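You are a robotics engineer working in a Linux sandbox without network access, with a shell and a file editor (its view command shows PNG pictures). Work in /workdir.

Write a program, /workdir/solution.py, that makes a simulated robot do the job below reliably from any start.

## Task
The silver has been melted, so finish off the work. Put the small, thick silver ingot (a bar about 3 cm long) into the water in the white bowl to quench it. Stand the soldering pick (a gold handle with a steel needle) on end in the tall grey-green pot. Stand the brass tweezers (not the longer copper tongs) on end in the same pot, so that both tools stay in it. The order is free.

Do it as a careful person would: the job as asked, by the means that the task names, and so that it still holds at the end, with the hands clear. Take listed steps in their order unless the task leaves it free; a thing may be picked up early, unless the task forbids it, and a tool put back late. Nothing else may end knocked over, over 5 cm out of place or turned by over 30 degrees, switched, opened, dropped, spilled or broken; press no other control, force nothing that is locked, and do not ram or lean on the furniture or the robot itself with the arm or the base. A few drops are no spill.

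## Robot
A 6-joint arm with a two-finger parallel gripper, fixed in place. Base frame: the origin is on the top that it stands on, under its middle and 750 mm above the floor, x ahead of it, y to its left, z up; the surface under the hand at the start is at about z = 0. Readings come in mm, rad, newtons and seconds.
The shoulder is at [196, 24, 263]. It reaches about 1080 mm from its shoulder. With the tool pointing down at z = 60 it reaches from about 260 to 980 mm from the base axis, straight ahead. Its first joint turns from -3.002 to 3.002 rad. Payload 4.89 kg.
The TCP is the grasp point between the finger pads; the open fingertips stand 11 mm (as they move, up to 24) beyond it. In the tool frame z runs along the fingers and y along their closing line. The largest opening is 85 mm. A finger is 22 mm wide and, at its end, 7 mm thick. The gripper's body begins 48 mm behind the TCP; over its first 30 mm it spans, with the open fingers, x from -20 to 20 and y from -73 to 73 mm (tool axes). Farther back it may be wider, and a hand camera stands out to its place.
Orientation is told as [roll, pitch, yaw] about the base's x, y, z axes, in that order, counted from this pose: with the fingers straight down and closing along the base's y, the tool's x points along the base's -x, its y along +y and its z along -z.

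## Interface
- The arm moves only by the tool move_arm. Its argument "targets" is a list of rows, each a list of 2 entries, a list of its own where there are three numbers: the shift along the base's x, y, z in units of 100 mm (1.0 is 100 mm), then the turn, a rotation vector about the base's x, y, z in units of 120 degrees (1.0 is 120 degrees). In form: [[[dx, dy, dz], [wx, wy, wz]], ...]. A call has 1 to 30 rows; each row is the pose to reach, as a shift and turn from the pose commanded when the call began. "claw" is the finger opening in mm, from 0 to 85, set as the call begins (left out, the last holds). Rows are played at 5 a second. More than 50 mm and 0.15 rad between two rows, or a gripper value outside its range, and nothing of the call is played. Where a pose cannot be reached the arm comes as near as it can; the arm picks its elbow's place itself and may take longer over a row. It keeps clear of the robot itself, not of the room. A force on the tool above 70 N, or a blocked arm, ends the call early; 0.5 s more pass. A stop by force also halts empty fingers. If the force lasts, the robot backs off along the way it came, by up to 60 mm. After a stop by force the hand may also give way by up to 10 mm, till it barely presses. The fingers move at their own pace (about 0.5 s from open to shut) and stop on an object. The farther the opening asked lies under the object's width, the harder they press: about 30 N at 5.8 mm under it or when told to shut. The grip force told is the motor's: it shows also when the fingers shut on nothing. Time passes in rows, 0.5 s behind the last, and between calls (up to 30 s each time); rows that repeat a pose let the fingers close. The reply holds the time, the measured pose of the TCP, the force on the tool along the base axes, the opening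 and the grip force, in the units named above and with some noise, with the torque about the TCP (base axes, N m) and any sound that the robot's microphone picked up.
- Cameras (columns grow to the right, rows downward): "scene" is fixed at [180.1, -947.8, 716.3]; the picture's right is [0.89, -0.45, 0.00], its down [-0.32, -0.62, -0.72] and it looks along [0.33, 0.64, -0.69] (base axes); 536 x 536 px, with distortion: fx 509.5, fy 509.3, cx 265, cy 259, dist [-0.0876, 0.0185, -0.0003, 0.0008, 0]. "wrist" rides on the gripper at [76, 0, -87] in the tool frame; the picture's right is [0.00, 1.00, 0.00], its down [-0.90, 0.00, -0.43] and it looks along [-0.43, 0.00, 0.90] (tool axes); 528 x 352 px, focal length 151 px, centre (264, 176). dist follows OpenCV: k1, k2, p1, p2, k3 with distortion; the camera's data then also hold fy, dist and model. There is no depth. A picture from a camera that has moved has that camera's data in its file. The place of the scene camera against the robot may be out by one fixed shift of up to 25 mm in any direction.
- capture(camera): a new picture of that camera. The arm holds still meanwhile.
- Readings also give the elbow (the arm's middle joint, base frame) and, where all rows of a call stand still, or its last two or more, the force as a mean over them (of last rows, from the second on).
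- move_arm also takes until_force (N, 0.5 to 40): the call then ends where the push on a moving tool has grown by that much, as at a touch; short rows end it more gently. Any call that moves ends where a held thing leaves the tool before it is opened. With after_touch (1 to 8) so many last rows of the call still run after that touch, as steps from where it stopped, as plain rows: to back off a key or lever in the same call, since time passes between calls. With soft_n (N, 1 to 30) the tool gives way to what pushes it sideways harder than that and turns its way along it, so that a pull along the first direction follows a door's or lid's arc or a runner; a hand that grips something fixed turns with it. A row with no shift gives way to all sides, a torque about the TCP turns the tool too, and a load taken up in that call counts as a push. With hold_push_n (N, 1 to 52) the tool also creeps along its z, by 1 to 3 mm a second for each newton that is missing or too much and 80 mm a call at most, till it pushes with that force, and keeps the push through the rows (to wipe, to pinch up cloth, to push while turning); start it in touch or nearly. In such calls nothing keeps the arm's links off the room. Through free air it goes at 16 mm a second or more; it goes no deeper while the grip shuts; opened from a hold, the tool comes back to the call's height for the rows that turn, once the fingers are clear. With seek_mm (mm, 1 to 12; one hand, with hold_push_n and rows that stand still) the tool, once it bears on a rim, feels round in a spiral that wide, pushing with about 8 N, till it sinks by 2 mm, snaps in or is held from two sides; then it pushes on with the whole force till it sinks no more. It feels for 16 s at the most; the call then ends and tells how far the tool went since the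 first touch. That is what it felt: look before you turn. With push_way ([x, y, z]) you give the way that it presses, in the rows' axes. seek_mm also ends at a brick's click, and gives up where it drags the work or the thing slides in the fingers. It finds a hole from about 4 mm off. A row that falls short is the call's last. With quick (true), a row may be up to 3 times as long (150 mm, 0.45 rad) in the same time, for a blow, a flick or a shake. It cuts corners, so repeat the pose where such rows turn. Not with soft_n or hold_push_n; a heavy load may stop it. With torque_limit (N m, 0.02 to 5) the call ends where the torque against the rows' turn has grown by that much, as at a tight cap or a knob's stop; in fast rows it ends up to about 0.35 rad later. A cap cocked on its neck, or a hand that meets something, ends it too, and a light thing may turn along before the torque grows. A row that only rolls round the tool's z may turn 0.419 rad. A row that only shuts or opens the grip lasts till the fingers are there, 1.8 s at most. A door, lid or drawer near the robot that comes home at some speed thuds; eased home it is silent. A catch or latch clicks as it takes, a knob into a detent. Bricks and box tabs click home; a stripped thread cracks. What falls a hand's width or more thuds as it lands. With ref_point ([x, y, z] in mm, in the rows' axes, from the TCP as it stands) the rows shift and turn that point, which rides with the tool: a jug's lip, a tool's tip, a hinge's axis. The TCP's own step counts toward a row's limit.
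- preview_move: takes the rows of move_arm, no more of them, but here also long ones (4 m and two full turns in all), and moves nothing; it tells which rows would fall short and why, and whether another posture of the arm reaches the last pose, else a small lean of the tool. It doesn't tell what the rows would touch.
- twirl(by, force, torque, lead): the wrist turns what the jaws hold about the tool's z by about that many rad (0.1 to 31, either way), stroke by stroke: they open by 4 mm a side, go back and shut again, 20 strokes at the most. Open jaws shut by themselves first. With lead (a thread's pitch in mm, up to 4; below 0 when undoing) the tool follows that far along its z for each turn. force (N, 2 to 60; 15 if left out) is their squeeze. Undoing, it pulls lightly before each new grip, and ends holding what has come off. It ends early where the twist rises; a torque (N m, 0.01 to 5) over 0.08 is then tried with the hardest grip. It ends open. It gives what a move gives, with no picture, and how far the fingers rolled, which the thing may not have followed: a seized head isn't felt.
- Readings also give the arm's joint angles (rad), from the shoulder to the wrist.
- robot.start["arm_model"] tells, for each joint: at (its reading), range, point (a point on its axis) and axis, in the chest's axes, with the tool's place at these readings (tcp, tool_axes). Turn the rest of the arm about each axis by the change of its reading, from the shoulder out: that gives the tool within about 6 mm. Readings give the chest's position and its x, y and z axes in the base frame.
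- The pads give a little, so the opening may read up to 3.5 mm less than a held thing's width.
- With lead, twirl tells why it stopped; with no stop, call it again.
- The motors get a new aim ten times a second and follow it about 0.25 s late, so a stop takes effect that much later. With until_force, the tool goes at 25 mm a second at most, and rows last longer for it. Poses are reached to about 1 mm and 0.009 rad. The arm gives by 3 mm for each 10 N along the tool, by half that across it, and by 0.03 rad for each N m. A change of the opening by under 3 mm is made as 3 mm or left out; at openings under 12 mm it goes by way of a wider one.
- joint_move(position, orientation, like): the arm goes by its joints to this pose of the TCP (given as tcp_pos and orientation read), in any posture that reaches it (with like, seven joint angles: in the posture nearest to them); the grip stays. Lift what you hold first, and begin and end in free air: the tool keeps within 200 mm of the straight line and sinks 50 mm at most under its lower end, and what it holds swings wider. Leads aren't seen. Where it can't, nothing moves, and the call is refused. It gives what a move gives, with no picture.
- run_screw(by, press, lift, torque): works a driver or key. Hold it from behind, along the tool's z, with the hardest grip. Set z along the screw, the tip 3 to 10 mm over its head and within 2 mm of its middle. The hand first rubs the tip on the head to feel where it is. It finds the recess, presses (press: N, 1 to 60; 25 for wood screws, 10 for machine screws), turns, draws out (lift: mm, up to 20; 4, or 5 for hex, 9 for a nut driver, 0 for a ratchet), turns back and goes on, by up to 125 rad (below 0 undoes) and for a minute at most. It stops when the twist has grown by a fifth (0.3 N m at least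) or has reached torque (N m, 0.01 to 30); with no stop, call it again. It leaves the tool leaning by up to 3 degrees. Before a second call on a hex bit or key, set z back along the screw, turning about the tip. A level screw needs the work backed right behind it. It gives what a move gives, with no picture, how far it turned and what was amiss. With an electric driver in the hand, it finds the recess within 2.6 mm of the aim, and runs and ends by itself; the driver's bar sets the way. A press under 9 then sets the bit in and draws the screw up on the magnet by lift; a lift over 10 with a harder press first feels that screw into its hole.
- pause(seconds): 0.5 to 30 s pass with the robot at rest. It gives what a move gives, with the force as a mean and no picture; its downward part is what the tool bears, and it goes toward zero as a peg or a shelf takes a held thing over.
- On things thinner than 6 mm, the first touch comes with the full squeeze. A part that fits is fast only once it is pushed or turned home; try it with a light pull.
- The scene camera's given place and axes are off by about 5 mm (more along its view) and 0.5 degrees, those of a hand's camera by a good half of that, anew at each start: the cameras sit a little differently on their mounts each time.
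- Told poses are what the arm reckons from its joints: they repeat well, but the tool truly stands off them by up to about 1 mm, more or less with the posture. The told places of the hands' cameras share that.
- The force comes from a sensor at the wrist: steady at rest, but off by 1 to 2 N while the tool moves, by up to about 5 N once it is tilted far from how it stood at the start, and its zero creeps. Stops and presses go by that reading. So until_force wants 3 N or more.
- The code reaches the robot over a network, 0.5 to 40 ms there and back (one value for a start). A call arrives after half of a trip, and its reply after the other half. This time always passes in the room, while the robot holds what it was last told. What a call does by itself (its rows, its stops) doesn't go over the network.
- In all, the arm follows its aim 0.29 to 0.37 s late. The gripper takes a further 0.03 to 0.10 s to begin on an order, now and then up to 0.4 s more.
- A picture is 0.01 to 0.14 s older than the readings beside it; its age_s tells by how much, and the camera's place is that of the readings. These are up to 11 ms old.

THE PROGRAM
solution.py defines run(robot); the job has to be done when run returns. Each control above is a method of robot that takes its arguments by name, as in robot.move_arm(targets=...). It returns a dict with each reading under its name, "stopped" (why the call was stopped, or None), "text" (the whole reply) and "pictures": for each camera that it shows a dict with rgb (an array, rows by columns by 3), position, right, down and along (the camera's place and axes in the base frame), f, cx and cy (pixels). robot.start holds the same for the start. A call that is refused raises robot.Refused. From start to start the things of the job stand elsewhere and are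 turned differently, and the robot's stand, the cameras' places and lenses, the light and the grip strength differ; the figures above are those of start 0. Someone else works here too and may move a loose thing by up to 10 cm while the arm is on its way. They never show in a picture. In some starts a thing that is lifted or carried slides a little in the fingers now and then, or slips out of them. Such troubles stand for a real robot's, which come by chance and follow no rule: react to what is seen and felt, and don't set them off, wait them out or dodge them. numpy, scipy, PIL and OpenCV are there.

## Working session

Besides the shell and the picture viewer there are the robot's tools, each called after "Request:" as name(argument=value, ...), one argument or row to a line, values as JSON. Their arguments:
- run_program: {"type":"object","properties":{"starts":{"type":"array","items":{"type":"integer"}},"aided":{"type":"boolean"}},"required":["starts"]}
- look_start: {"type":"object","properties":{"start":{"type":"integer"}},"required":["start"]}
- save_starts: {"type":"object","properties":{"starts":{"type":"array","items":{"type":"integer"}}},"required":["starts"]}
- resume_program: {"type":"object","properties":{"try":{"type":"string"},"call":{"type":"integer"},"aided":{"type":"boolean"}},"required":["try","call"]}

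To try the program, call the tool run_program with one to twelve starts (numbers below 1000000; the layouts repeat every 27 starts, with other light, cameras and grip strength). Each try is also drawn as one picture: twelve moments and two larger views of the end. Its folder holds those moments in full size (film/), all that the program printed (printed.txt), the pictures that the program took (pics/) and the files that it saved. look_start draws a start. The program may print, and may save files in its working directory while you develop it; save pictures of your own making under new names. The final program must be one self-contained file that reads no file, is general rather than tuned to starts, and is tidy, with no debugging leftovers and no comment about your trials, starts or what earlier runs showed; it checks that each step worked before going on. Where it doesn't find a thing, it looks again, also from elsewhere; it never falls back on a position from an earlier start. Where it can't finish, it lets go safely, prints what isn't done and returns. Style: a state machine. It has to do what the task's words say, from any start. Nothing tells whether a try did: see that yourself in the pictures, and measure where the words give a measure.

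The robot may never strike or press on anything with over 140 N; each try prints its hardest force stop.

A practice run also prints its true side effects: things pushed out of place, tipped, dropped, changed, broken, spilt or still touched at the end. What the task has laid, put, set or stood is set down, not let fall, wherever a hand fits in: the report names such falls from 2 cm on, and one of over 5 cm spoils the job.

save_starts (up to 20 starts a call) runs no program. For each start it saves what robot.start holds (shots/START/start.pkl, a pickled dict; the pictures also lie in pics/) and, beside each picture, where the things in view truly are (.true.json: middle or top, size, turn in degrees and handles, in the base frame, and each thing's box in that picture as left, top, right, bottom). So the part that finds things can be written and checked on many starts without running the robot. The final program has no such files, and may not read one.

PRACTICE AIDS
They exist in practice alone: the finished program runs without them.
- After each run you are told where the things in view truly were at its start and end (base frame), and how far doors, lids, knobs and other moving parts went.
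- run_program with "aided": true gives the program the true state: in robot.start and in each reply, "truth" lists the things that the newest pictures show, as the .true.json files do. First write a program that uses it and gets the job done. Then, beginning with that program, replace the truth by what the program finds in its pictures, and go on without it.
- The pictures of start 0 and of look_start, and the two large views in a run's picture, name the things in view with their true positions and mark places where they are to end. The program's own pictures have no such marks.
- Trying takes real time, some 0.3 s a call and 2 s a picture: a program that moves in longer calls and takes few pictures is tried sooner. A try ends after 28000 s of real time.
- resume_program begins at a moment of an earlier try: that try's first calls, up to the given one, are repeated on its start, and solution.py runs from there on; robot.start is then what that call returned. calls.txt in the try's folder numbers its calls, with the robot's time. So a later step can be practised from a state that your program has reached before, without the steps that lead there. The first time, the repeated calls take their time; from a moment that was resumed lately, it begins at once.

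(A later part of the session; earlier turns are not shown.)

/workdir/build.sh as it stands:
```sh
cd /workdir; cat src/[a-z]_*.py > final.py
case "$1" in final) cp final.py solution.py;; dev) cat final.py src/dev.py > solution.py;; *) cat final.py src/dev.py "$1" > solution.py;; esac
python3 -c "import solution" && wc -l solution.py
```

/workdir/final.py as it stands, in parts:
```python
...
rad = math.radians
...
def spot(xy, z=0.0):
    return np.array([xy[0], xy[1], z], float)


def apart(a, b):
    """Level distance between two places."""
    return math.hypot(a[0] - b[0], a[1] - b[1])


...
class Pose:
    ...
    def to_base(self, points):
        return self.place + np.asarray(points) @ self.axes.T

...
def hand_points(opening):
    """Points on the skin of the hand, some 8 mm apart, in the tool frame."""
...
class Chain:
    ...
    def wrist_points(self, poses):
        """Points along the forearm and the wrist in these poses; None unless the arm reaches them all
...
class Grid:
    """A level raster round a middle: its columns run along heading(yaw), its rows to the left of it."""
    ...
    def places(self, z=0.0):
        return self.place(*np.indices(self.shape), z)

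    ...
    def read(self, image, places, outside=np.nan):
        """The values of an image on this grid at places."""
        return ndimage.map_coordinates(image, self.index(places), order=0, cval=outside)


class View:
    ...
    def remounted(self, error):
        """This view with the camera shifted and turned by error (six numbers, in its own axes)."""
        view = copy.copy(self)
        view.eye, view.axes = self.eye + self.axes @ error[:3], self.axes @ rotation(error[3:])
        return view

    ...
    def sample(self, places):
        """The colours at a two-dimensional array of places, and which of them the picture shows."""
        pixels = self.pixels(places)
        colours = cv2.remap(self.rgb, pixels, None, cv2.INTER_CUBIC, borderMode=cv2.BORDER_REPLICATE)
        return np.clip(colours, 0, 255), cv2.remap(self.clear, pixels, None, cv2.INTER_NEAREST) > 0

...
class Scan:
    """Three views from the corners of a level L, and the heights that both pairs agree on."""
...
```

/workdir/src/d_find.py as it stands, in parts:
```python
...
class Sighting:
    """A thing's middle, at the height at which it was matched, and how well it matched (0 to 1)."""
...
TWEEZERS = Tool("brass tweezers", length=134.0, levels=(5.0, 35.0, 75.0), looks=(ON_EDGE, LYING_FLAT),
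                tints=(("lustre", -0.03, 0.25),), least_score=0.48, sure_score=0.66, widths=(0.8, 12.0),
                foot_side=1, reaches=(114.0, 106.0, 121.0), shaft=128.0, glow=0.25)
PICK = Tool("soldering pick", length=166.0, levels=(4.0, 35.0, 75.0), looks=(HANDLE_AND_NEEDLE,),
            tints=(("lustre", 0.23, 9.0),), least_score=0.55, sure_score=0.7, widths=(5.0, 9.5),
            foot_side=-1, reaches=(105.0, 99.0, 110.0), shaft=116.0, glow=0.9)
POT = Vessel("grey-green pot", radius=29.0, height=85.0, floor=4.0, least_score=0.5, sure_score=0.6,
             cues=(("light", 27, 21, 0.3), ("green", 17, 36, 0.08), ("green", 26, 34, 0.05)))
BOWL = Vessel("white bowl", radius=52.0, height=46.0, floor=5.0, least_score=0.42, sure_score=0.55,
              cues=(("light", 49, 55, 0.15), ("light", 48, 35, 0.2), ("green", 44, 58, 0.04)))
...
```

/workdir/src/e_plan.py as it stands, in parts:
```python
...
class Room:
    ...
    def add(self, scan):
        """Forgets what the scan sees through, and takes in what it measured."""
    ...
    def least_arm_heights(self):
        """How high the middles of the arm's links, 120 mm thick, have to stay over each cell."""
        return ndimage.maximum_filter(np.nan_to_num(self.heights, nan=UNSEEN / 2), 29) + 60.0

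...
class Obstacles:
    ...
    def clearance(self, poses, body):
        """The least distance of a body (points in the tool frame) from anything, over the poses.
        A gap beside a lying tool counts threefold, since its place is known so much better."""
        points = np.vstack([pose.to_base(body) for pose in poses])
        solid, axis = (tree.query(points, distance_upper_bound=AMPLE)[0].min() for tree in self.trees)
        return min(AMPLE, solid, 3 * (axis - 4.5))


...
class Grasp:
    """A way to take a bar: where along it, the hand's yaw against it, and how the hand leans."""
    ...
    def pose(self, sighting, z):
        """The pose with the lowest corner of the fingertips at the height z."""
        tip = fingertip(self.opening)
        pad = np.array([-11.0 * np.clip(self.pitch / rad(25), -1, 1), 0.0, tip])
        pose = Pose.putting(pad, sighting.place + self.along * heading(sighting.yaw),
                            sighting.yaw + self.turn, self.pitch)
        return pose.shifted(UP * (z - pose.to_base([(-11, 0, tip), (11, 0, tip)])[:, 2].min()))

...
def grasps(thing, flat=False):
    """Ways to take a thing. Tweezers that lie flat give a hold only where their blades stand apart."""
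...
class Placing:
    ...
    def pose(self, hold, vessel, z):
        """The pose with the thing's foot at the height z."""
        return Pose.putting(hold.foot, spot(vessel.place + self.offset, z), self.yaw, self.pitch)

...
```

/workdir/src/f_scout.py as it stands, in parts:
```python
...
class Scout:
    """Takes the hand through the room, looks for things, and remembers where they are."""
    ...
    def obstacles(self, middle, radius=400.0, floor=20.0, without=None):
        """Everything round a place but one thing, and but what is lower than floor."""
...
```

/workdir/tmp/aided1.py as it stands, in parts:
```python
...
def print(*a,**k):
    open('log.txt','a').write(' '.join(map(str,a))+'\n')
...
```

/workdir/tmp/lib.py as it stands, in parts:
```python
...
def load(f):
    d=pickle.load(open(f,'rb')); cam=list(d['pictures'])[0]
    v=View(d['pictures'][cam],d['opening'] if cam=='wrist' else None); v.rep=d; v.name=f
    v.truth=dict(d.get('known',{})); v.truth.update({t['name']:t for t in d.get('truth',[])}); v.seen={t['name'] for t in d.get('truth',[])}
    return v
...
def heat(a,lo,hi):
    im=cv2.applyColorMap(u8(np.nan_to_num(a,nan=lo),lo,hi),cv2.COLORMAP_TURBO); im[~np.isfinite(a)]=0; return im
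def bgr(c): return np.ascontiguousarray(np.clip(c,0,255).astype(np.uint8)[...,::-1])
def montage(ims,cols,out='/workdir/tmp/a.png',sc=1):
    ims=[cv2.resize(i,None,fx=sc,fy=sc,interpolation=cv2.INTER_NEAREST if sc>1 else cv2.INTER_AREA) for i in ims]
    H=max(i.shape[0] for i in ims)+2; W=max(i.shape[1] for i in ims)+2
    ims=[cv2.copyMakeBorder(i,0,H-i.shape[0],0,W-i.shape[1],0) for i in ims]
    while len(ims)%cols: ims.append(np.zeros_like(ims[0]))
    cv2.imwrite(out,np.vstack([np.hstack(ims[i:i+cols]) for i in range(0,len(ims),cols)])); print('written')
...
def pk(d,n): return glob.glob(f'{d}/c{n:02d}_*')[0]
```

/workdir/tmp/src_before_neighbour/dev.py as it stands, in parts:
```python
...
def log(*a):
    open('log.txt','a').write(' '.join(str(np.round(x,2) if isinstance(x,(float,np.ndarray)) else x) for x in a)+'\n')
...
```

```bash
cd /workdir && for s in 136 137; do echo == $s; sed 's/   */ /g' runs/023_start$s/log.txt | grep -v "preview\|^FIND\|^TAKE\|^ stop.*changed by" | cut -c1-150 | sed -n '5,75p'; done
```

```text
== 136
 plan {'along': 0.0, 'turn': 0, 'pitch': 0, 'cost': 0.0} clear 30
 confirm True [ 474.84 -639.95 25.49] 0.91 err al -5.2 ac 0.0 z -1 turn 180.0
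 grip 0.0 -> 13.9 35.5 [ 475.1 -640.4 44.7]
CARRY silver ingot call 56 t 71.6 pic 16
 plan {'yaw': -180, 'pitch': 0, 'offset': [0.0, -0.0, -0.0], 'cost': 0.0} clear 27
!! SETBACK (forced drop) silver ingot [650.8, -626.5, 97.6] op 0.0
!! SETBACK CARRY it slipped out of the fingers -> CHECK
CHECK silver ingot call 63 t 80.3 pic 16
 moved silver ingot [480.0, -640.0, 26.0] -> [657.0, -626.0, 11.0] -1.0 0
 found grey-green pot [ 491.86 -473.91 85. ] 0.79 err al 0.8 ac -0.8 z 42
 found brass tweezers [ 272.1 -505.32 5. ] 0.71 err al 8.2 ac 1.4 z 0 turn -0.8
 plan {'along': -47.0, 'turn': 180, 'pitch': 35, 'cost': 0.0} clear 17
 confirm True [ 273.09 -505.32 5. ] 0.68 err al 7.5 ac 0.7 z 0 turn -0.1
 grip 0.0 -> 2.4 29.9 [ 310.2 -541.3 26.8]
CARRY brass tweezers call 105 t 133.7 pic 26
 plan {'yaw': -59, 'pitch': -43, 'offset': [-3.6, 6.0, 0.0], 'cost': 0.1} clear 22
 stop 112 141.1 ['heard: thud, thud'] [489.5, -470.6, 294.1] F [-0.8, -0.8, 0.7] op 12.1
!! SETBACK (forced drop) brass tweezers [489.5, -470.6, 294.1] op 0.0
!! SETBACK CARRY it slipped out of the fingers -> CHECK
CHECK brass tweezers call 113 t 142.6 pic 26
 moved brass tweezers [279.0, -510.0, 5.0] -> [411.0, -343.0, 5.0] -11.0 90
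 found soldering pick [ 323.82 -516.35 4. ] 0.85 err al -0.8 ac -0.4 z 0 turn -0.3
 plan {'along': 22.0, 'turn': 0, 'pitch': 35, 'cost': 0.0} clear 18
 confirm True [ 323.34 -515.84 4. ] 0.82 err al -0.1 ac -0.4 z 0 turn -0.3
 grip 0.0 -> 7.7 36.2 [ 304.7 -497. 26.9]
CARRY soldering pick call 143 t 182.1 pic 33
 plan {'yaw': -212, 'pitch': -43, 'offset': [5.9, -3.8, 0.0], 'cost': 0.1} clear 30
 stop 149 189.1 ['heard: thud'] [497.6, -477.2, 222.9] F [-0.8, 1.5, -0.2] op 17.7
!! SETBACK (forced drop) soldering pick [497.6, -477.2, 222.9] op 0.0
!! SETBACK CARRY it slipped out of the fingers -> CHECK
CHECK soldering pick call 150 t 190.6 pic 33
 moved soldering pick [323.0, -516.0, 4.0] -> [663.0, -579.0, 4.0] -16.0 130
 found brass tweezers [ 411.49 -342.71 5. ] 0.72 err al 0.4 ac 0.4 z 0 turn -0.3
!! SETBACK TAKE the hand has no room there -> CHOOSE
 found brass tweezers [ 412.32 -342.17 5. ] 0.76 err al 1.1 ac 1.1 z 0 turn -0.3
!! SETBACK TAKE the hand has no room there -> CHOOSE
 found soldering pick [ 620.66 -565.71 4. ] 0.65 err al -44.4 ac 1.1 z 0 turn -179.2
!! SETBACK TAKE the hand has no room there -> CHOOSE
 found soldering pick [ 666.5 -579.39 4. ] 0.66 err al 3.5 ac 0.6 z 0 turn -0.6
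!! SETBACK TAKE the hand has no room there -> CHOOSE
 found brass tweezers [ 411.31 -342.49 5. ] 0.76 err al 0.2 ac 0.6 z 0 turn -0.3
!! SETBACK TAKE the hand has no room there -> CHOOSE
 found brass tweezers [ 412. -342.64 5. ] 0.73 err al 0.9 ac 0.5 z 0 turn -0.3
!! SETBACK TAKE the hand has no room there -> CHOOSE
 found soldering pick [ 622.29 -566.48 4. ] 0.79 err al -42.6 ac 0.8 z 0 turn -179.9
!! SETBACK TAKE the hand has no room there -> CHOOSE
 found soldering pick [ 665.33 -578.99 4. ] 0.72 err al 2.2 ac 0.7 z 0 turn 0.1
!! SETBACK TAKE the hand has no room there -> CHOOSE
 found brass tweezers [ 412. -342.64 5. ] 0.74 err al 0.9 ac 0.5 z 0 turn -0.3
!! SETBACK TAKE the hand has no room there -> CHOOSE
 found brass tweezers [ 411.46 -341.81 5. ] 0.79 err al 0.2 ac 1.3 z 0 turn -0.3
!! SETBACK TAKE the hand has no room there -> CHOOSE
 found soldering pick [ 664.2 -579.09 4. ] 0.63 err al 1.2 ac 0.2 z 0 turn -0.2
!! SETBACK TAKE the hand has no room there -> CHOOSE
 found soldering pick [ 621.99 -566.83 4. ] 0.77 err al -42.8 ac 0.4 z 0 turn -179.9
!! SETBACK TAKE the hand has no room there -> CHOOSE
 found brass tweezers [ 412. -342.64 5. ] 0.73 err al 0.9 ac 0.5 z 0 turn -0.3
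!! SETBACK TAKE the hand has no room there -> CHOOSE
 found brass tweezers [ 411.46 -341.81 5. ] 0.78 err al 0.2 ac 1.3 z 0 turn -0.3
!! SETBACK TAKE the hand has no room there -> CHOOSE
 found soldering pick [ 621.53 -565.84 4. ] 0.64 err al -43.5 ac 1.2 z 0 turn 1.5
 plan {'along': -60, 'turn': 0, 'pitch': 20, 'cost': 5.2, 'to_shift': True} clear 25
 confirm False [ 621.53 -565.84 4. ] 0.64 err al -43.5 ac 1.2 z 0 turn 1.5
!! SETBACK TAKE the soldering pick wasn't where it had been seen -> CHOOSE
 found soldering pick [ 629.72 -567.72 4. ] 0.64 err al -35.1 ac 1.7 z 0 turn 0.8
 plan {'along': -60, 'turn': 0, 'pitch': 20, 'cost': 5.2, 'to_shift': True} clear 18
 confirm False [ 629.72 -567.72 4. ] 0.64 err al -35.1 ac 1.7 z 0 turn 0.8
!! SETBACK TAKE the soldering pick wasn't where it had been seen -> CHOOSE
LEAVE soldering pick call 543 t 876.1 pic 149
END [(True, 1), (False, 10), (False, 10)] t 879.6 calls 546 pics 149 cpu 442
== 137
 plan {'along': 0.0, 'turn': 0, 'pitch': 0, 'cost': 0.0} clear 30
 confirm True [ 430.85 -640.52 29.4 ] 0.88 err al 0.9 ac -0.5 z 3 turn -0.0
 grip 0.0 -> 14.0 31.5 [ 430.9 -640.4 45.5]
!! SETBACK (forced drop) silver ingot [431.1, -640.5, 56.3] op 0.0
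!! SETBACK TAKE it slipped out of the fingers -> CHOOSE
 found silver ingot [ 429.6 -640.65 31.66] 0.92 err al -0.4 ac -0.7 z 6 turn 1.8
 plan {'along': 0.0, 'turn': 0, 'pitch': 0, 'cost': 0.0} clear 30
 confirm True [ 429.57 -639.95 31.66] 0.88 err al -0.4 ac 0.0 z 6 turn -0.0
 grip 0.0 -> 14.0 32.2 [ 428.7 -640.3 45.4]
CARRY silver ingot call 81 t 107.8 pic 20
 plan {'yaw': 0, 'pitch': 0, 'offset': [-0.0, -0.0, -0.0], 'cost': 0.0} clear 25
 inhand [-0. 1. -6.] tilt 0 exp 0 op 14.0
 confirm True [ 465.39 -483.59 46. ] 0.7 err al -1.7 ac -1.5 z 23
SET_DOWN silver ingot call 87 t 112.2 pic 21
 foot at [ 465.55 -483.85 5.59]
 grip 25.0 -> 24.8 0.0 [ 464.6 -483.8 31.3]
CHECK silver ingot call 93 t 122.8 pic 21
 moved silver ingot [465.0, -484.0, 79.0] -> [466.0, -483.0, 11.0] 0.0 0
 found grey-green pot [ 312.39 -340.09 85. ] 0.8 err al 1.2 ac -0.3 z 42
 found brass tweezers [ 228.22 -511.92 5. ] 0.77 err al -0.8 ac 1.9 z 0 turn -0.8
 plan {'along': -47.0, 'turn': 180, 'pitch': 35, 'cost': 0.0} clear 15
 confirm True [ 229.7 -511.42 5. ] 0.73 err al -1.5 ac 0.5 z 0 turn -1.5
 grip 0.0 -> 2.4 26.4 [ 265.8 -548. 27.2]
CARRY brass tweezers call 135 t 178.5 pic 31
 plan {'yaw': -1, 'pitch': -43, 'offset': [-7.0, 0.1, 0.0], 'cost': 0.2} clear 27
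 stop 140 183.7 ['heard: thud, thud'] [308.3, -339.6, 232.6] F [0.2, 0.6, 0.0] op 11.9
!! SETBACK (forced drop) brass tweezers [308.3, -339.6, 232.5] op 0.0
!! SETBACK CARRY it slipped out of the fingers -> CHECK
CHECK brass tweezers call 141 t 185.2 pic 31
 moved brass tweezers [229.0, -510.0, 5.0] -> [288.0, -385.0, 2.0] 156.0 90
 found soldering pick [ 274.63 -518.79 4. ] 0.8 err al -3.2 ac 0.7 z 0 turn -0.3
 plan {'along': 22.0, 'turn': 0, 'pitch': 35, 'cost': 0.0} clear 30
 confirm True [ 273.17 -518.24 4. ] 0.84 err al -1.8 ac 1.4 z 0 turn -0.3
 grip 0.0 -> 7.7 32.5 [ 255.4 -498.8 27.8]
CARRY soldering pick call 172 t 226.0 pic 38
 plan {'yaw': -227, 'pitch': -43, 'offset': [4.8, -5.1, 0.0], 'cost': 0.0} clear 24
!! SETBACK (forced drop) soldering pick [316.9, -344.0, 223.3] op 0.0
!! SETBACK CARRY it slipped out of the fingers -> CHECK
CHECK soldering pick call 179 t 234.7 pic 38
 moved soldering pick [273.0, -516.0, 4.0] -> [363.0, -387.0, 54.0] 142.0 38
 found brass tweezers [ 287.95 -386.55 5. ] 0.78 err al -0.6 ac 1.4 z 3 turn 0.7
!! SETBACK TAKE the hand has no room there -> CHOOSE
 found brass tweezers [ 288.02 -386.11 5. ] 0.77 err al -0.5 ac 1.0 z 3 turn 0.7
!! SETBACK TAKE the hand has no room there -> CHOOSE
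 found soldering pick [ 359.93 -377.76 4. ] 0.73 err al 8.1 ac -5.4 z -50 turn -4.0
 plan {'along': -60, 'turn': 180, 'pitch': 0, 'cost': 4.2, 'to_shift': True} clear 9
 confirm False [ 359.93 -377.76 4. ] 0.73 err al 8.1 ac -5.4 z -50 turn -4.0
!! SETBACK TAKE the soldering pick wasn't where it had been seen -> CHOOSE
 found soldering pick [ 354.81 -373.88 4. ] 0.74 err al 14.5 ac -5.3 z -50 turn -5.4
!! SETBACK TAKE the hand has no room there -> CHOOSE
 found brass tweezers [ 288.32 -385.65 5. ] 0.76 err al -0.6 ac 0.5 z 3 turn -0.7
!! SETBACK TAKE the hand has no room there -> CHOOSE
 found brass tweezers [ 287.32 -386.86 5. ] 0.77 err al -0.1 ac 2.0 z 3 turn 0.7
!! SETBACK TAKE the hand has no room there -> CHOOSE
 found soldering pick [ 353.45 -383.17 4. ] 0.73 err al 9.9 ac 2.9 z -50 turn 1.3
!! SETBACK TAKE the hand has no room there -> CHOOSE
 found soldering pick [ 350.63 -379.24 4. ] 0.82 err al 14.5 ac 1.5 z -50 turn -0.1
!! SETBACK TAKE the hand has no room there -> CHOOSE
 found brass tweezers [ 287.53 -386.32 5. ] 0.78 err al -0.1 ac 1.4 z 3 turn 0.7
!! SETBACK TAKE the hand has no room there -> CHOOSE
 found brass tweezers [ 288.52 -385.53 5. ] 0.77 err al -0.7 ac 0.3 z 3 turn 0.0
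!! SETBACK TAKE the hand has no room there -> CHOOSE
 found soldering pick [ 350.67 -382.69 4. ] 0.76 err al 12.4 ac 4.2 z -50 turn 1.3
!! SETBACK TAKE the hand has no room there -> CHOOSE
 found soldering pick NO
!! SETBACK FIND_THING the soldering pick wasn't found -> CHOOSE
 found brass tweezers [ 288.45 -386.29 5. ] 0.75 err al -0.9 ac 1.0 z 3 turn 0.7
!! SETBACK TAKE the hand has no room there -> CHOOSE
 found brass tweezers [ 288.1 -385.37 5. ] 0.77 err al -0.2 ac 0.3 z 3 turn 0.0
!! SETBACK TAKE the hand has no room there -> CHOOSE
LEAVE brass tweezers call 891 t 1463.8 pic 252
```

```bash
cd /workdir && cat > tmp/room.py <<'EOF'
exec(open('/workdir/tmp/lib.py').read())
def rebuild(d,upto):
    class R: start=pickle.load(open(sorted(glob.glob('/workdir/shots/*/start.pkl'))[0],'rb'))
    sc=Scout(R); fs=[pk(d,n) for n in range(upto)]; n=0
    m=load(fs[10]).rep['mounting']
    while n<upto-2:
        vs=[load(f) for f in fs[n:n+3]]
        if abs(apart(vs[0].eye,vs[1].eye)-45)<2 and abs(apart(vs[0].eye,vs[2].eye)-45)<2:
            sc.room.add(Scan([v.remounted(m) for v in vs])); n+=3
        else: n+=1
    t=vs[-1].truth
    for th,nm in ((POT,'brush pot'),(BOWL,'quench bowl')): sc.seen[th]=Sighting(spot(t[nm]['centre'],th.height),0,.8)
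    return sc,t
def options(sc,thing,s,flat=False):
    ob=sc.obstacles(s.place,floor=17,without=thing); ah=sc.room.least_arm_heights(); out=[]
    for g in grasps(thing,flat):
        poses=[g.pose(s,z) for z in (0,40)]; w=sc.arm.chain.wrist_points(poses); body=hand_points(g.opening)
        pts=np.vstack([p.to_base(body) for p in poses]); dd,ii=ob.trees[0].query(pts); k=dd.argmin()
        out.append((g.along,round(math.degrees(g.turn)),round(math.degrees(g.pitch)),round(ob.clearance(poses,body)),None if w is None else round(np.min(w[:,2]-sc.room.grid.read(ah,w))),ob.trees[0].data[ii[k]].round().astype(int).tolist()))
    return out
EOF
cat > tmp/v.py <<'EOF'
exec(open('/workdir/tmp/room.py').read())
d='runs/023_start136'
sc,t=rebuild(d,54); pickle.dump((sc.room.heights,sc.room.ceilings),open('tmp/room136.pkl','wb'))
for th,nm in ((TWEEZERS,'brass tweezers'),(PICK,'soldering pick')):
    s=Sighting(spot(t[nm]['centre'],5),rad(t[nm]['yaw']),.8); print(nm,s.place)
    for o in sorted(options(sc,th,s),key=lambda o:-o[3])[:9]: print('  ',o)
g=Grid(spot((520,-450)),0,560,520,1.4)
v=load(pk(d,37)); 
montage([bgr(v.sample(g.places(3))[0])[::-1].copy(),heat(sc.room.grid.read(sc.room.heights,g.places())[::-1],-10,170)],2)
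EOF
python3 tmp/v.py
```

```text
brass tweezers [ 411. -343.    5.]
   (-47.0, 180, 35, 1, 43, [356, -284, 77])
   (-47.0, 180, 25, 1, 67, [336, -288, 63])
   (-39.0, 180, 35, 1, 42, [320, -292, 75])
   (-39.0, 180, 45, 1, None, [368, -300, 50])
   (-39.0, 180, 18, 1, 80, [356, -272, 77])
   (-54.0, 180, 25, 1, 68, [324, -288, 70])
   (-54.0, 180, 45, 1, None, [320, -260, 82])
   (-54.0, 180, 18, 1, 81, [340, -284, 54])
   (-60, 0, 0, 1, 116, [364, -288, 58])
soldering pick [ 663. -579.    5.]
   (-60, 180, 20, 5, -74, [620, -588, 46])
   (-60, 180, 40, 5, -140, [508, -496, 85])
   (-60, 0, 0, 2, 30, [612, -600, 46])
   (-60, 180, 0, 2, 30, [612, -600, 46])
   (22.0, 0, 25, 1, None, [684, -596, 46])
   (22.0, 0, 45, 1, None, [672, -592, 10])
   (16.0, 0, 35, 1, None, [672, -600, 10])
   (16.0, 0, 25, 1, None, [672, -592, 46])
   (27.0, 0, 25, 1, None, [672, -592, 22])
written
```

View /workdir/tmp/a.png

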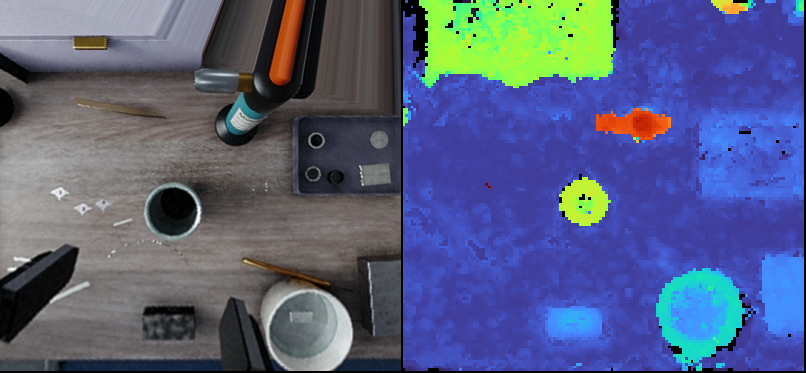

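```bash
cd /workdir && cat > tmp/v.py <<'EOF'
exec(open('/workdir/tmp/room.py').read())
def grasps(thing,flat=False):
    return [Grasp(along,rad(turn+skew),rad(pitch),32. if skew else 20.,0,to_shift=True) for along in (-72,-60,-40,-20,0,20,40) if abs(along)<thing.length/2-5 for turn in (0,180) for skew in (0,30,-30) for pitch in (0,20,40)]
for d,upto in (('runs/023_start136',54),('runs/023_start137',56)):
    sc,t=rebuild(d,upto)
    for th,nm in ((TWEEZERS,'brass tweezers'),(PICK,'soldering pick')):
        s=Sighting(spot(t[nm]['centre'],5),rad(t[nm]['yaw']),.8); print(nm,s.place)
        for o in sorted([o for o in options(sc,th,s) if o[4] is not None],key=lambda o:-min(o[3],o[4]))[:7]: print('  ',o)
g=Grid(spot((320,-380)),0,400,400,1.0)
v=load(pk(d,41)); 
montage([bgr(v.sample(g.places(3))[0])[::-1].copy(),heat(sc.room.grid.read(sc.room.heights,g.places())[::-1],-10,170)],2)
EOF
python3 tmp/v.py
```

```text
brass tweezers [ 411. -343.    5.]
   (0, -30, 20, 5, 134, [444, -296, 70])
   (20, -30, 0, 2, 113, [460, -296, 72])
   (20, 150, 0, 2, 113, [460, -296, 72])
   (40, 0, 0, 2, 115, [464, -296, 72])
   (40, 210, 20, 2, 99, [408, -308, 63])
   (-60, 0, 0, 1, 116, [364, -288, 58])
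   (-60, 0, 20, 1, 126, [368, -300, 44])
soldering pick [ 663. -579.    5.]
   (-72, -30, 20, 13, 49, [612, -596, 46])
   (-60, -30, 0, 12, 29, [612, -596, 46])
   (-72, 210, 20, 5, 20, [612, -596, 46])
   (-60, -30, 20, 4, 43, [616, -592, 46])
   (-60, 0, 0, 2, 30, [612, -600, 46])
   (-60, 30, 0, 2, 29, [624, -588, 40])
   (-60, 180, 0, 2, 30, [612, -600, 46])
brass tweezers [ 288. -385.    5.]
   (40, 30, 0, 7, 96, [228, -308, 68])
   (40, 30, 20, 7, 90, [228, -308, 68])
   (40, 210, 0, 7, 96, [228, -308, 68])
   (-20, 30, 40, 3, 84, [296, -360, 49])
   (20, 30, 0, 3, 113, [288, -348, 73])
   (20, 30, 20, 3, 89, [288, -352, 49])
   (20, 210, 0, 3, 113, [288, -348, 73])
soldering pick [ 363. -387.    5.]
   (-60, 0, 0, 8, 104, [400, -412, 12])
   (-60, 180, 0, 8, 104, [400, -412, 12])
   (-60, 0, 20, 7, 63, [344, -372, 80])
   (-60, 150, 0, 4, 103, [392, -416, 21])
   (-60, 30, 0, 3, 103, [424, -460, 46])
   (-60, 30, 20, 3, 76, [428, -448, 46])
   (-60, 180, 20, 3, 81, [428, -448, 46])
written
```

View /workdir/tmp/a.png

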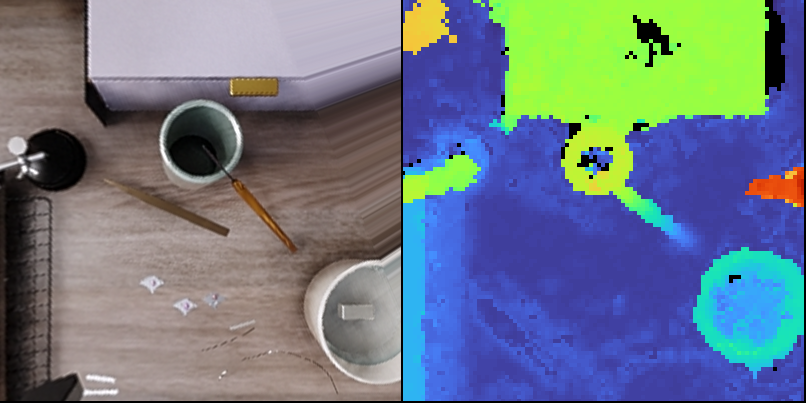

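```bash
cd /workdir && bash build.sh dev && cat > tmp/inhand.sh <<'EOF'
for d in "$@"; do grep -h "inhand\|mouth False\|moved" $d/log.txt | sed 's/   */ /g' | cut -c1-120 | sed "s|^|$(basename $d)|"; done
EOF
```

```text
1548 solution.py
```

Request:
run_program(
  starts=[200,201,202,203,204,205,206,207,208,209,210,211],
)

```text
start 200: the program ran to its end; ended at 247 s after 186 calls; force stops 0; side effects: none; picture: runs/024_start200/film.png
truly, at the start (base frame, mm): silver ingot middle [480.0, -640.0, 26.0], turned 0.0 degrees; quench bowl middle [613.0, -613.0, 23.0], turned -28.0 degrees; soldering pick middle [323.0, -516.0, 4.0], turned 133.0 degrees; brush pot middle [460.0, -445.0, 43.0], turned -99.0 degrees; brass tweezers middle [279.0, -510.0, 5.0], turned 136.0 degrees; third hand jaw middle [161.0, -370.0, 76.0], turned to -0.0 degrees (shut 0.0, open 10.0); third hand arm middle [199.0, -360.0, 69.0], turned to 0.0 degrees (shut -25.0, open 50.0); soldering block middle [44.0, -542.0, 36.0], turned 21.0 degrees; third hand swivel middle [229.0, -340.0, 68.0], turned to 0.0 degrees (shut -80.0, open 80.0); brass tweezers arm middle [273.0, -511.0, 5.0], turned to -0.0 degrees (shut 0.0, open 4.0); soldering board middle [35.0, -499.0, 22.0], turned 0.0 degrees; short silver offcut middle [272.0, -556.0, 0.0], turned 0.0 degrees; long silver offcut middle [269.0, -570.0, 0.0], turned 0.0 degrees; wire rack middle [23.0, -507.0, 7.0], turned 0.0 degrees; silver bezel strip middle [296.0, -622.0, 1.0], turned 0.0 degrees; first silver bezel strip bend middle [314.0, -614.0, 0.0], turned to 0.0 degrees (shut 0.0, open 80.0)
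truly, at the end (base frame, mm): quench bowl middle [613.0, -613.0, 23.0], turned -28.0 degrees; soldering pick middle [476.0, -458.0, 85.0], turned -18.0 degrees; brush pot middle [460.0, -445.0, 43.0], turned -99.0 degrees; brass tweezers middle [469.0, -445.0, 63.0], turned 152.0 degrees; torch igniter button middle [575.0, -365.0, 147.0], slid to -0.0 (shut 0.0, open 5.0); torch gas knob middle [600.0, -365.0, 125.0], turned to 0.0 degrees (shut 0.0, open 120.0); butane blowtorch middle [559.0, -365.0, 72.0], turned 0.0 degrees; lilac case lid middle [403.0, -222.0, 72.0], turned to -0.0 degrees (shut 0.0, open 105.0); silver star plate middle [385.0, -480.0, 0.0], turned 0.0 degrees; silver star plate middle [356.0, -486.0, 0.0], turned 0.0 degrees; silver star plate middle [324.0, -464.0, 0.0], turned 0.0 degrees; wide silver ring middle [680.0, -390.0, 10.0], turned 0.0 degrees; lilac case middle [403.0, -222.0, 34.0], turned 0.0 degrees; narrow silver ring middle [680.0, -435.0, 7.0], turned 0.0 degrees; third hand swivel middle [229.0, -340.0, 68.0], turned to 0.0 degrees (shut -80.0, open 80.0); charcoal block middle [480.0, -640.0, 10.0], turned 0.0 degrees
truly, parts that move: third hand jaw turns from 0 (shut) to 10 (open) degrees: -0 at the start, -0 to -0 on the way, -0 at the end; third hand arm turns from -25 (shut) to 50 (open) degrees: 0 at the start, 0 to 0 on the way, 0 at the end; third hand swivel turns from -80 (shut) to 80 (open) degrees: 0 at the start, 0 to 0 on the way, 0 at the end; brass tweezers arm turns from 0 (shut) to 4 (open) degrees: -0 at the start, -0 to 3.6 on the way, -0 at the end; first silver bezel strip bend turns from 0 (shut) to 80 (open) degrees: 0 at the start, 0 to 0 on the way, 0 at the end; torch igniter button slides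 from 0 (shut) to 5 (open) mm: -0 at the start, -0 to -0 on the way, -0 at the end; torch gas knob turns from 0 (shut) to 120 (open) degrees: 0 at the start, 0 to 0 on the way, 0 at the end; lilac case lid turns from 0 (shut) to 105 (open) degrees: -0 at the start, -0 to -0 on the way, -0 at the end

start 201: the program ran to its end; ended at 247 s after 186 calls; force stops 0; side effects: none; picture: runs/024_start201/film.png
truly, at the start (base frame, mm): silver ingot middle [480.0, -640.0, 26.0], turned 0.0 degrees; quench bowl middle [654.0, -634.0, 23.0], turned -83.0 degrees; soldering pick middle [323.0, -516.0, 4.0], turned 133.0 degrees; brush pot middle [489.0, -479.0, 43.0], turned 27.0 degrees; brass tweezers middle [279.0, -510.0, 5.0], turned 136.0 degrees; torch igniter button middle [575.0, -365.0, 147.0], slid to -0.0 (shut 0.0, open 5.0); torch gas knob middle [600.0, -365.0, 125.0], turned to 0.0 degrees (shut 0.0, open 120.0); lilac case lid middle [403.0, -222.0, 72.0], turned to -0.0 degrees (shut 0.0, open 105.0); butane blowtorch middle [559.0, -365.0, 72.0], turned 0.0 degrees; lilac case middle [403.0, -222.0, 34.0], turned 0.0 degrees; third hand swivel middle [229.0, -340.0, 68.0], turned to 0.0 degrees (shut -80.0, open 80.0); steel heat shield middle [255.0, -239.0, 35.0], turned 0.0 degrees; butane can middle [700.0, -180.0, 83.0], turned 0.0 degrees; third hand arm middle [199.0, -360.0, 69.0], turned to 0.0 degrees (shut -25.0, open 50.0); silver star plate middle [385.0, -480.0, 0.0], turned 0.0 degrees; silver star plate middle [356.0, -486.0, 0.0], turned 0.0 degrees
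truly, at the end (base frame, mm): quench bowl middle [654.0, -634.0, 23.0], turned -83.0 degrees; soldering pick middle [499.0, -496.0, 84.0], turned -30.0 degrees; brush pot middle [489.0, -479.0, 43.0], turned 27.0 degrees; brass tweezers middle [496.0, -482.0, 63.0], turned 139.0 degrees; torch igniter button middle [575.0, -365.0, 147.0], slid to -0.0 (shut 0.0, open 5.0); torch gas knob middle [600.0, -365.0, 125.0], turned to 0.0 degrees (shut 0.0, open 120.0); brass tweezers arm middle [492.0, -484.0, 60.0], turned to -0.0 degrees (shut 0.0, open 4.0); butane blowtorch middle [559.0, -365.0, 72.0], turned 0.0 degrees; silver star plate middle [385.0, -480.0, 0.0], turned 0.0 degrees; narrow silver ring middle [680.0, -435.0, 7.0], turned 0.0 degrees; wide silver ring middle [680.0, -390.0, 10.0], turned 0.0 degrees; silver star plate middle [356.0, -486.0, 0.0], turned 0.0 degrees; charcoal block middle [480.0, -640.0, 10.0], turned 0.0 degrees; blackened silver ring middle [712.0, -440.0, 8.0], turned 0.0 degrees; lilac case lid middle [403.0, -222.0, 72.0], turned to -0.0 degrees (shut 0.0, open 105.0); silver star plate middle [324.0, -464.0, 0.0], turned 0.0 degrees
truly, parts that move: torch igniter button slides from 0 (shut) to 5 (open) mm: -0 at the start, -0 to -0 on the way, -0 at the end; torch gas knob turns from 0 (shut) to 120 (open) degrees: 0 at the start, 0 to 0 on the way, 0 at the end; lilac case lid turns from 0 (shut) to 105 (open) degrees: -0 at the start, -0 to -0 on the way, -0 at the end; third hand swivel turns from -80 (shut) to 80 (open) degrees: 0 at the start, 0 to 0 on the way, 0 at the end; third hand arm turns from -25 (shut) to 50 (open) degrees: 0 at the start, 0 to 0 on the way, 0 at the end; fourth silver bezel strip bend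 turns from 0 (shut) to 80 (open) degrees: 0 at the start, 0 to 0 on the way, 0 at the end; third silver bezel strip bend turns from 0 (shut) to 80 (open) degrees: 0 at the start, 0 to 0 on the way, 0 at the end; second silver bezel strip bend turns from 0 (shut) to 80 (open) degrees: 0 at the start, 0 to 0 on the way, 0 at the end

start 202: the program ran to its end; ended at 254 s after 185 calls; force stops 0; side effects: none; picture: runs/024_start202/film.png
truly, at the start (base frame, mm): silver ingot middle [530.0, -640.0, 26.0], turned 0.0 degrees; quench bowl middle [666.0, -653.0, 23.0], turned 171.0 degrees; soldering pick middle [373.0, -516.0, 4.0], turned 133.0 degrees; brush pot middle [554.0, -457.0, 43.0], turned 62.0 degrees; brass tweezers middle [329.0, -510.0, 5.0], turned 136.0 degrees; lilac case lid middle [453.0, -222.0, 72.0], turned to -0.0 degrees (shut 0.0, open 105.0); lilac case middle [453.0, -222.0, 34.0], turned 0.0 degrees; torch igniter button middle [625.0, -365.0, 147.0], slid to -0.0 (shut 0.0, open 5.0); steel heat shield middle [305.0, -239.0, 35.0], turned 0.0 degrees; torch gas knob middle [650.0, -365.0, 125.0], turned to 0.0 degrees (shut 0.0, open 120.0); third hand swivel middle [279.0, -340.0, 68.0], turned to 0.0 degrees (shut -80.0, open 80.0); butane blowtorch middle [609.0, -365.0, 72.0], turned 0.0 degrees; third hand arm middle [249.0, -360.0, 69.0], turned to 0.0 degrees (shut -25.0, open 50.0); butane can middle [750.0, -180.0, 83.0], turned 0.0 degrees; third hand stand middle [278.0, -340.0, 31.0], turned 0.0 degrees; third hand jaw middle [211.0, -370.0, 76.0], turned to -0.0 degrees (shut 0.0, open 10.0)
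truly, at the end (base frame, mm): quench bowl middle [666.0, -653.0, 23.0], turned 171.0 degrees; soldering pick middle [569.0, -471.0, 83.0], turned -17.0 degrees; brush pot middle [554.0, -457.0, 43.0], turned 62.0 degrees; brass tweezers middle [562.0, -458.0, 63.0], turned 155.0 degrees; torch igniter button middle [625.0, -365.0, 147.0], slid to -0.0 (shut 0.0, open 5.0); torch gas knob middle [650.0, -365.0, 125.0], turned to 0.0 degrees (shut 0.0, open 120.0); brass tweezers arm middle [558.0, -461.0, 60.0], turned to -0.0 degrees (shut 0.0, open 4.0); butane blowtorch middle [609.0, -365.0, 72.0], turned 0.0 degrees; wide silver ring middle [730.0, -390.0, 10.0], turned 0.0 degrees; narrow silver ring middle [730.0, -435.0, 7.0], turned 0.0 degrees; silver star plate middle [435.0, -480.0, 0.0], turned 0.0 degrees; lilac case lid middle [453.0, -222.0, 72.0], turned to -0.0 degrees (shut 0.0, open 105.0); blackened silver ring middle [762.0, -440.0, 8.0], turned 0.0 degrees; silver star plate middle [406.0, -486.0, 0.0], turned 0.0 degrees; felt tray middle [780.0, -410.0, 6.0], turned 0.0 degrees; charcoal block middle [530.0, -640.0, 10.0], turned 0.0 degrees
truly, parts that move: lilac case lid turns from 0 (shut) to 105 (open) degrees: -0 at the start, -0 to -0 on the way, -0 at the end; torch igniter button slides from 0 (shut) to 5 (open) mm: -0 at the start, -0 to -0 on the way, -0 at the end; torch gas knob turns from 0 (shut) to 120 (open) degrees: 0 at the start, 0 to 0 on the way, 0 at the end; third hand swivel turns from -80 (shut) to 80 (open) degrees: 0 at the start, 0 to 0 on the way, 0 at the end; third hand arm turns from -25 (shut) to 50 (open) degrees: 0 at the start, 0 to 0 on the way, 0 at the end; third hand jaw turns from 0 (shut) to 10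 (open) degrees: -0 at the start, -0 to -0 on the way, -0 at the end; fourth silver bezel strip bend turns from 0 (shut) to 80 (open) degrees: 0 at the start, 0 to 0 on the way, 0 at the end; third silver bezel strip bend turns from 0 (shut) to 80 (open) degrees: 0 at the start, 0 to 0 on the way, 0 at the end

start 203: the program ran to its end; ended at 281 s after 218 calls; force stops 0; side effects: none; picture: runs/024_start203/film.png
truly, at the start (base frame, mm): silver ingot middle [530.0, -640.0, 26.0], turned 0.0 degrees; quench bowl middle [566.0, -520.0, 23.0], turned -31.0 degrees; soldering pick middle [373.0, -516.0, 4.0], turned 133.0 degrees; brush pot middle [374.0, -407.0, 43.0], turned 93.0 degrees; brass tweezers middle [329.0, -510.0, 5.0], turned 136.0 degrees; lilac case lid middle [453.0, -222.0, 72.0], turned to -0.0 degrees (shut 0.0, open 105.0); lilac case middle [453.0, -222.0, 34.0], turned 0.0 degrees; torch igniter button middle [625.0, -365.0, 147.0], slid to -0.0 (shut 0.0, open 5.0); butane can middle [750.0, -180.0, 83.0], turned 0.0 degrees; steel heat shield middle [305.0, -239.0, 35.0], turned 0.0 degrees; torch gas knob middle [650.0, -365.0, 125.0], turned to 0.0 degrees (shut 0.0, open 120.0); butane blowtorch middle [609.0, -365.0, 72.0], turned 0.0 degrees
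truly, at the end (base frame, mm): quench bowl middle [566.0, -520.0, 23.0], turned -31.0 degrees; soldering pick middle [389.0, -417.0, 80.0], turned -9.0 degrees; brush pot middle [374.0, -407.0, 43.0], turned 93.0 degrees; brass tweezers middle [382.0, -406.0, 63.0], turned 165.0 degrees; brass tweezers arm middle [379.0, -409.0, 60.0], turned to -0.0 degrees (shut 0.0, open 4.0); third hand swivel middle [279.0, -340.0, 68.0], turned to 0.0 degrees (shut -80.0, open 80.0); third hand arm middle [249.0, -360.0, 69.0], turned to 0.0 degrees (shut -25.0, open 50.0); lilac case lid middle [453.0, -222.0, 72.0], turned to -0.0 degrees (shut 0.0, open 105.0); torch igniter button middle [625.0, -365.0, 147.0], slid to -0.0 (shut 0.0, open 5.0); third hand jaw middle [211.0, -370.0, 76.0], turned to -0.0 degrees (shut 0.0, open 10.0); silver star plate middle [374.0, -464.0, 0.0], turned 0.0 degrees; third hand stand middle [278.0, -340.0, 31.0], turned 0.0 degrees; silver star plate middle [406.0, -486.0, 0.0], turned 0.0 degrees; silver star plate middle [435.0, -480.0, 0.0], turned 0.0 degrees; steel heat shield middle [305.0, -239.0, 35.0], turned 0.0 degrees; torch gas knob middle [650.0, -365.0, 125.0], turned to 0.0 degrees (shut 0.0, open 120.0)
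truly, parts that move: lilac case lid turns from 0 (shut) to 105 (open) degrees: -0 at the start, -0 to -0 on the way, -0 at the end; torch igniter button slides from 0 (shut) to 5 (open) mm: -0 at the start, -0 to -0 on the way, -0 at the end; torch gas knob turns from 0 (shut) to 120 (open) degrees: 0 at the start, 0 to 0 on the way, 0 at the end; third hand swivel turns from -80 (shut) to 80 (open) degrees: 0 at the start, 0 to 0 on the way, 0 at the end; fourth silver bezel strip bend turns from 0 (shut) to 80 (open) degrees: 0 at the start, 0 to 0 on the way, 0 at the end; third hand arm turns from -25 (shut) to 50 (open) degrees: 0 at the start, 0 to 0 on the way, 0 at the end; third silver bezel strip bend turns from 0 (shut) to 80 (open) degrees: 0 at the start, 0 to 0 on the way, 0 at the end; brass tweezers arm turns from 0 (shut) to 4 (open) degrees: -0 at the start, -0 to 0.6 on the way, -0 at the end

start 204: the program ran to its end; ended at 251 s after 187 calls; force stops 0; side effects: none; picture: runs/024_start204/film.png
truly, at the start (base frame, mm): silver ingot middle [430.0, -640.0, 26.0], turned 0.0 degrees; quench bowl middle [605.0, -583.0, 23.0], turned -46.0 degrees; soldering pick middle [273.0, -516.0, 4.0], turned 133.0 degrees; brush pot middle [332.0, -389.0, 43.0], turned 110.0 degrees; brass tweezers middle [229.0, -510.0, 5.0], turned 136.0 degrees; butane can middle [650.0, -180.0, 83.0], turned 0.0 degrees; torch igniter button middle [525.0, -365.0, 147.0], slid to -0.0 (shut 0.0, open 5.0); lilac case lid middle [353.0, -222.0, 72.0], turned to -0.0 degrees (shut 0.0, open 105.0); torch gas knob middle [550.0, -365.0, 125.0], turned to 0.0 degrees (shut 0.0, open 120.0); lilac case middle [353.0, -222.0, 34.0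], turned 0.0 degrees; butane blowtorch middle [509.0, -365.0, 72.0], turned 0.0 degrees
truly, at the end (base frame, mm): quench bowl middle [605.0, -583.0, 23.0], turned -47.0 degrees; soldering pick middle [347.0, -398.0, 80.0], turned -10.0 degrees; brush pot middle [332.0, -389.0, 43.0], turned 110.0 degrees; brass tweezers middle [340.0, -387.0, 64.0], turned 165.0 degrees; torch igniter button middle [525.0, -365.0, 147.0], slid to -0.0 (shut 0.0, open 5.0); brass tweezers arm middle [337.0, -391.0, 60.0], turned to 0.0 degrees (shut 0.0, open 4.0); lilac case lid middle [353.0, -222.0, 72.0], turned to -0.0 degrees (shut 0.0, open 105.0); torch gas knob middle [550.0, -365.0, 125.0], turned to 0.0 degrees (shut 0.0, open 120.0); butane blowtorch middle [509.0, -365.0, 72.0], turned 0.0 degrees; third hand swivel middle [179.0, -340.0, 68.0], turned to 0.0 degrees (shut -80.0, open 80.0); lilac case middle [353.0, -222.0, 34.0], turned 0.0 degrees; third hand arm middle [149.0, -360.0, 69.0], turned to 0.0 degrees (shut -25.0, open 50.0); silver star plate middle [335.0, -480.0, 0.0], turned 0.0 degrees; silver star plate middle [274.0, -464.0, 0.0], turned 0.0 degrees; silver star plate middle [306.0, -486.0, 0.0], turned 0.0 degrees; steel heat shield middle [205.0, -239.0, 35.0], turned 0.0 degrees
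truly, parts that move: torch igniter button slides from 0 (shut) to 5 (open) mm: -0 at the start, -0 to -0 on the way, -0 at the end; lilac case lid turns from 0 (shut) to 105 (open) degrees: -0 at the start, -0 to -0 on the way, -0 at the end; torch gas knob turns from 0 (shut) to 120 (open) degrees: 0 at the start, 0 to 0 on the way, 0 at the end; fourth silver bezel strip bend turns from 0 (shut) to 80 (open) degrees: 0 at the start, 0 to 0 on the way, 0 at the end; third silver bezel strip bend turns from 0 (shut) to 80 (open) degrees: 0 at the start, 0 to 0 on the way, 0 at the end; second silver bezel strip bend turns from 0 (shut) to 80 (open) degrees: 0 at the start, 0 to 0 on the way, 0 at the end; third hand swivel turns from -80 (shut) to 80 (open) degrees: 0 at the start, 0 to 0 on the way, 0 at the end; brass tweezers arm turns from 0 (shut) to 4 (open) degrees: -0 at the start, -0 to 1.9 on the way, 0 at the end

start 205: the program ran to its end; ended at 240 s after 190 calls; force stops 0; side effects: none; picture: runs/024_start205/film.png
truly, at the start (base frame, mm): silver ingot middle [480.0, -640.0, 26.0], turned 0.0 degrees; quench bowl middle [560.0, -538.0, 23.0], turned 11.0 degrees; soldering pick middle [323.0, -516.0, 4.0], turned 133.0 degrees; brush pot middle [421.0, -560.0, 43.0], turned 13.0 degrees; brass tweezers middle [279.0, -510.0, 5.0], turned 136.0 degrees; third hand swivel middle [229.0, -340.0, 68.0], turned to 0.0 degrees (shut -80.0, open 80.0); third hand arm middle [199.0, -360.0, 69.0], turned to 0.0 degrees (shut -25.0, open 50.0); third hand jaw middle [161.0, -370.0, 76.0], turned to -0.0 degrees (shut 0.0, open 10.0); brass tweezers arm middle [273.0, -511.0, 5.0], turned to -0.0 degrees (shut 0.0,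 open 4.0); silver star plate middle [324.0, -464.0, 0.0], turned 0.0 degrees; silver star plate middle [356.0, -486.0, 0.0], turned 0.0 degrees; silver star plate middle [385.0, -480.0, 0.0], turned 0.0 degrees; short silver offcut middle [272.0, -556.0, 0.0], turned 0.0 degrees; long silver offcut middle [269.0, -570.0, 0.0], turned 0.0 degrees; thin silver offcut middle [414.0, -503.0, 0.0], turned 0.0 degrees; fourth silver bezel strip bend middle [359.0, -592.0, 2.0], turned to 0.0 degrees (shut 0.0, open 80.0)
truly, at the end (base frame, mm): quench bowl middle [560.0, -538.0, 23.0], turned 11.0 degrees; soldering pick middle [436.0, -573.0, 82.0], turned -18.0 degrees; brush pot middle [421.0, -560.0, 43.0], turned 13.0 degrees; brass tweezers middle [430.0, -560.0, 64.0], turned 155.0 degrees; brass tweezers arm middle [426.0, -563.0, 60.0], turned to -0.0 degrees (shut 0.0, open 4.0); torch igniter button middle [575.0, -365.0, 147.0], slid to -0.0 (shut 0.0, open 5.0); torch gas knob middle [600.0, -365.0, 125.0], turned to 0.0 degrees (shut 0.0, open 120.0); thin silver offcut middle [414.0, -503.0, 0.0], turned 0.0 degrees; silver star plate middle [385.0, -480.0, 0.0], turned 0.0 degrees; charcoal block middle [480.0, -640.0, 10.0], turned 0.0 degrees; silver star plate middle [356.0, -486.0, 0.0], turned 0.0 degrees; fourth silver bezel strip bend middle [359.0, -592.0, 2.0], turned to 0.0 degrees (shut 0.0, open 80.0); butane blowtorch middle [559.0, -365.0, 72.0], turned 0.0 degrees; third silver bezel strip bend middle [346.0, -598.0, 1.0], turned to 0.0 degrees (shut 0.0, open 80.0); second silver bezel strip bend middle [330.0, -605.0, 0.0], turned to 0.0 degrees (shut 0.0, open 80.0); silver star plate middle [324.0, -464.0, 0.0], turned 0.0 degrees
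truly, parts that move: third hand swivel turns from -80 (shut) to 80 (open) degrees: 0 at the start, 0 to 0 on the way, 0 at the end; third hand arm turns from -25 (shut) to 50 (open) degrees: 0 at the start, 0 to 0 on the way, 0 at the end; third hand jaw turns from 0 (shut) to 10 (open) degrees: -0 at the start, -0 to -0 on the way, -0 at the end; brass tweezers arm turns from 0 (shut) to 4 (open) degrees: -0 at the start, -0 to 3.6 on the way, -0 at the end; fourth silver bezel strip bend turns from 0 (shut) to 80 (open) degrees: 0 at the start, 0 to 0 on the way, 0 at the end; torch igniter button slides from 0 (shut) to 5 (open) mm: -0 at the start, -0 to -0 on the way, -0 at the end; lilac case lid turns from 0 (shut) to 105 (open) degrees: -0 at the start, -0 to -0 on the way, -0 at the end; torch gas knob turns from 0 (shut) to 120 (open) degrees: 0 at the start, 0 to 0 on the way, 0 at the end

start 206: the program ran to its end; ended at 241 s after 187 calls; force stops 0; side effects: none; picture: runs/024_start206/film.png
truly, at the start (base frame, mm): silver ingot middle [430.0, -640.0, 26.0], turned 0.0 degrees; quench bowl middle [556.0, -580.0, 23.0], turned -58.0 degrees; soldering pick middle [273.0, -516.0, 4.0], turned 133.0 degrees; brush pot middle [325.0, -388.0, 43.0], turned -20.0 degrees; brass tweezers middle [229.0, -510.0, 5.0], turned 136.0 degrees; torch igniter button middle [525.0, -365.0, 147.0], slid to -0.0 (shut 0.0, open 5.0); torch gas knob middle [550.0, -365.0, 125.0], turned to 0.0 degrees (shut 0.0, open 120.0); butane can middle [650.0, -180.0, 83.0], turned 0.0 degrees; lilac case lid middle [353.0, -222.0, 72.0], turned to -0.0 degrees (shut 0.0, open 105.0); butane blowtorch middle [509.0, -365.0, 72.0], turned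 0.0 degrees; lilac case middle [353.0, -222.0, 34.0], turned 0.0 degrees; ring cone middle [750.0, -200.0, 39.0], turned 0.0 degrees; wide silver ring middle [630.0, -390.0, 10.0], turned 0.0 degrees
truly, at the end (base frame, mm): quench bowl middle [556.0, -580.0, 23.0], turned -58.0 degrees; soldering pick middle [340.0, -398.0, 80.0], turned -11.0 degrees; brush pot middle [325.0, -388.0, 43.0], turned -20.0 degrees; brass tweezers middle [333.0, -387.0, 63.0], turned 164.0 degrees; torch igniter button middle [525.0, -365.0, 147.0], slid to -0.0 (shut 0.0, open 5.0); lilac case lid middle [353.0, -222.0, 72.0], turned to -0.0 degrees (shut 0.0, open 105.0); torch gas knob middle [550.0, -365.0, 125.0], turned to 0.0 degrees (shut 0.0, open 120.0); third hand swivel middle [179.0, -340.0, 68.0], turned to 0.0 degrees (shut -80.0, open 80.0); butane blowtorch middle [509.0, -365.0, 72.0], turned 0.0 degrees; lilac case middle [353.0, -222.0, 34.0], turned 0.0 degrees; third hand arm middle [149.0, -360.0, 69.0], turned to 0.0 degrees (shut -25.0, open 50.0); silver star plate middle [335.0, -480.0, 0.0], turned 0.0 degrees; silver star plate middle [274.0, -464.0, 0.0], turned 0.0 degrees; steel heat shield middle [205.0, -239.0, 35.0], turned 0.0 degrees; silver star plate middle [306.0, -486.0, 0.0], turned 0.0 degrees; third hand stand middle [178.0, -340.0, 31.0], turned 0.0 degrees
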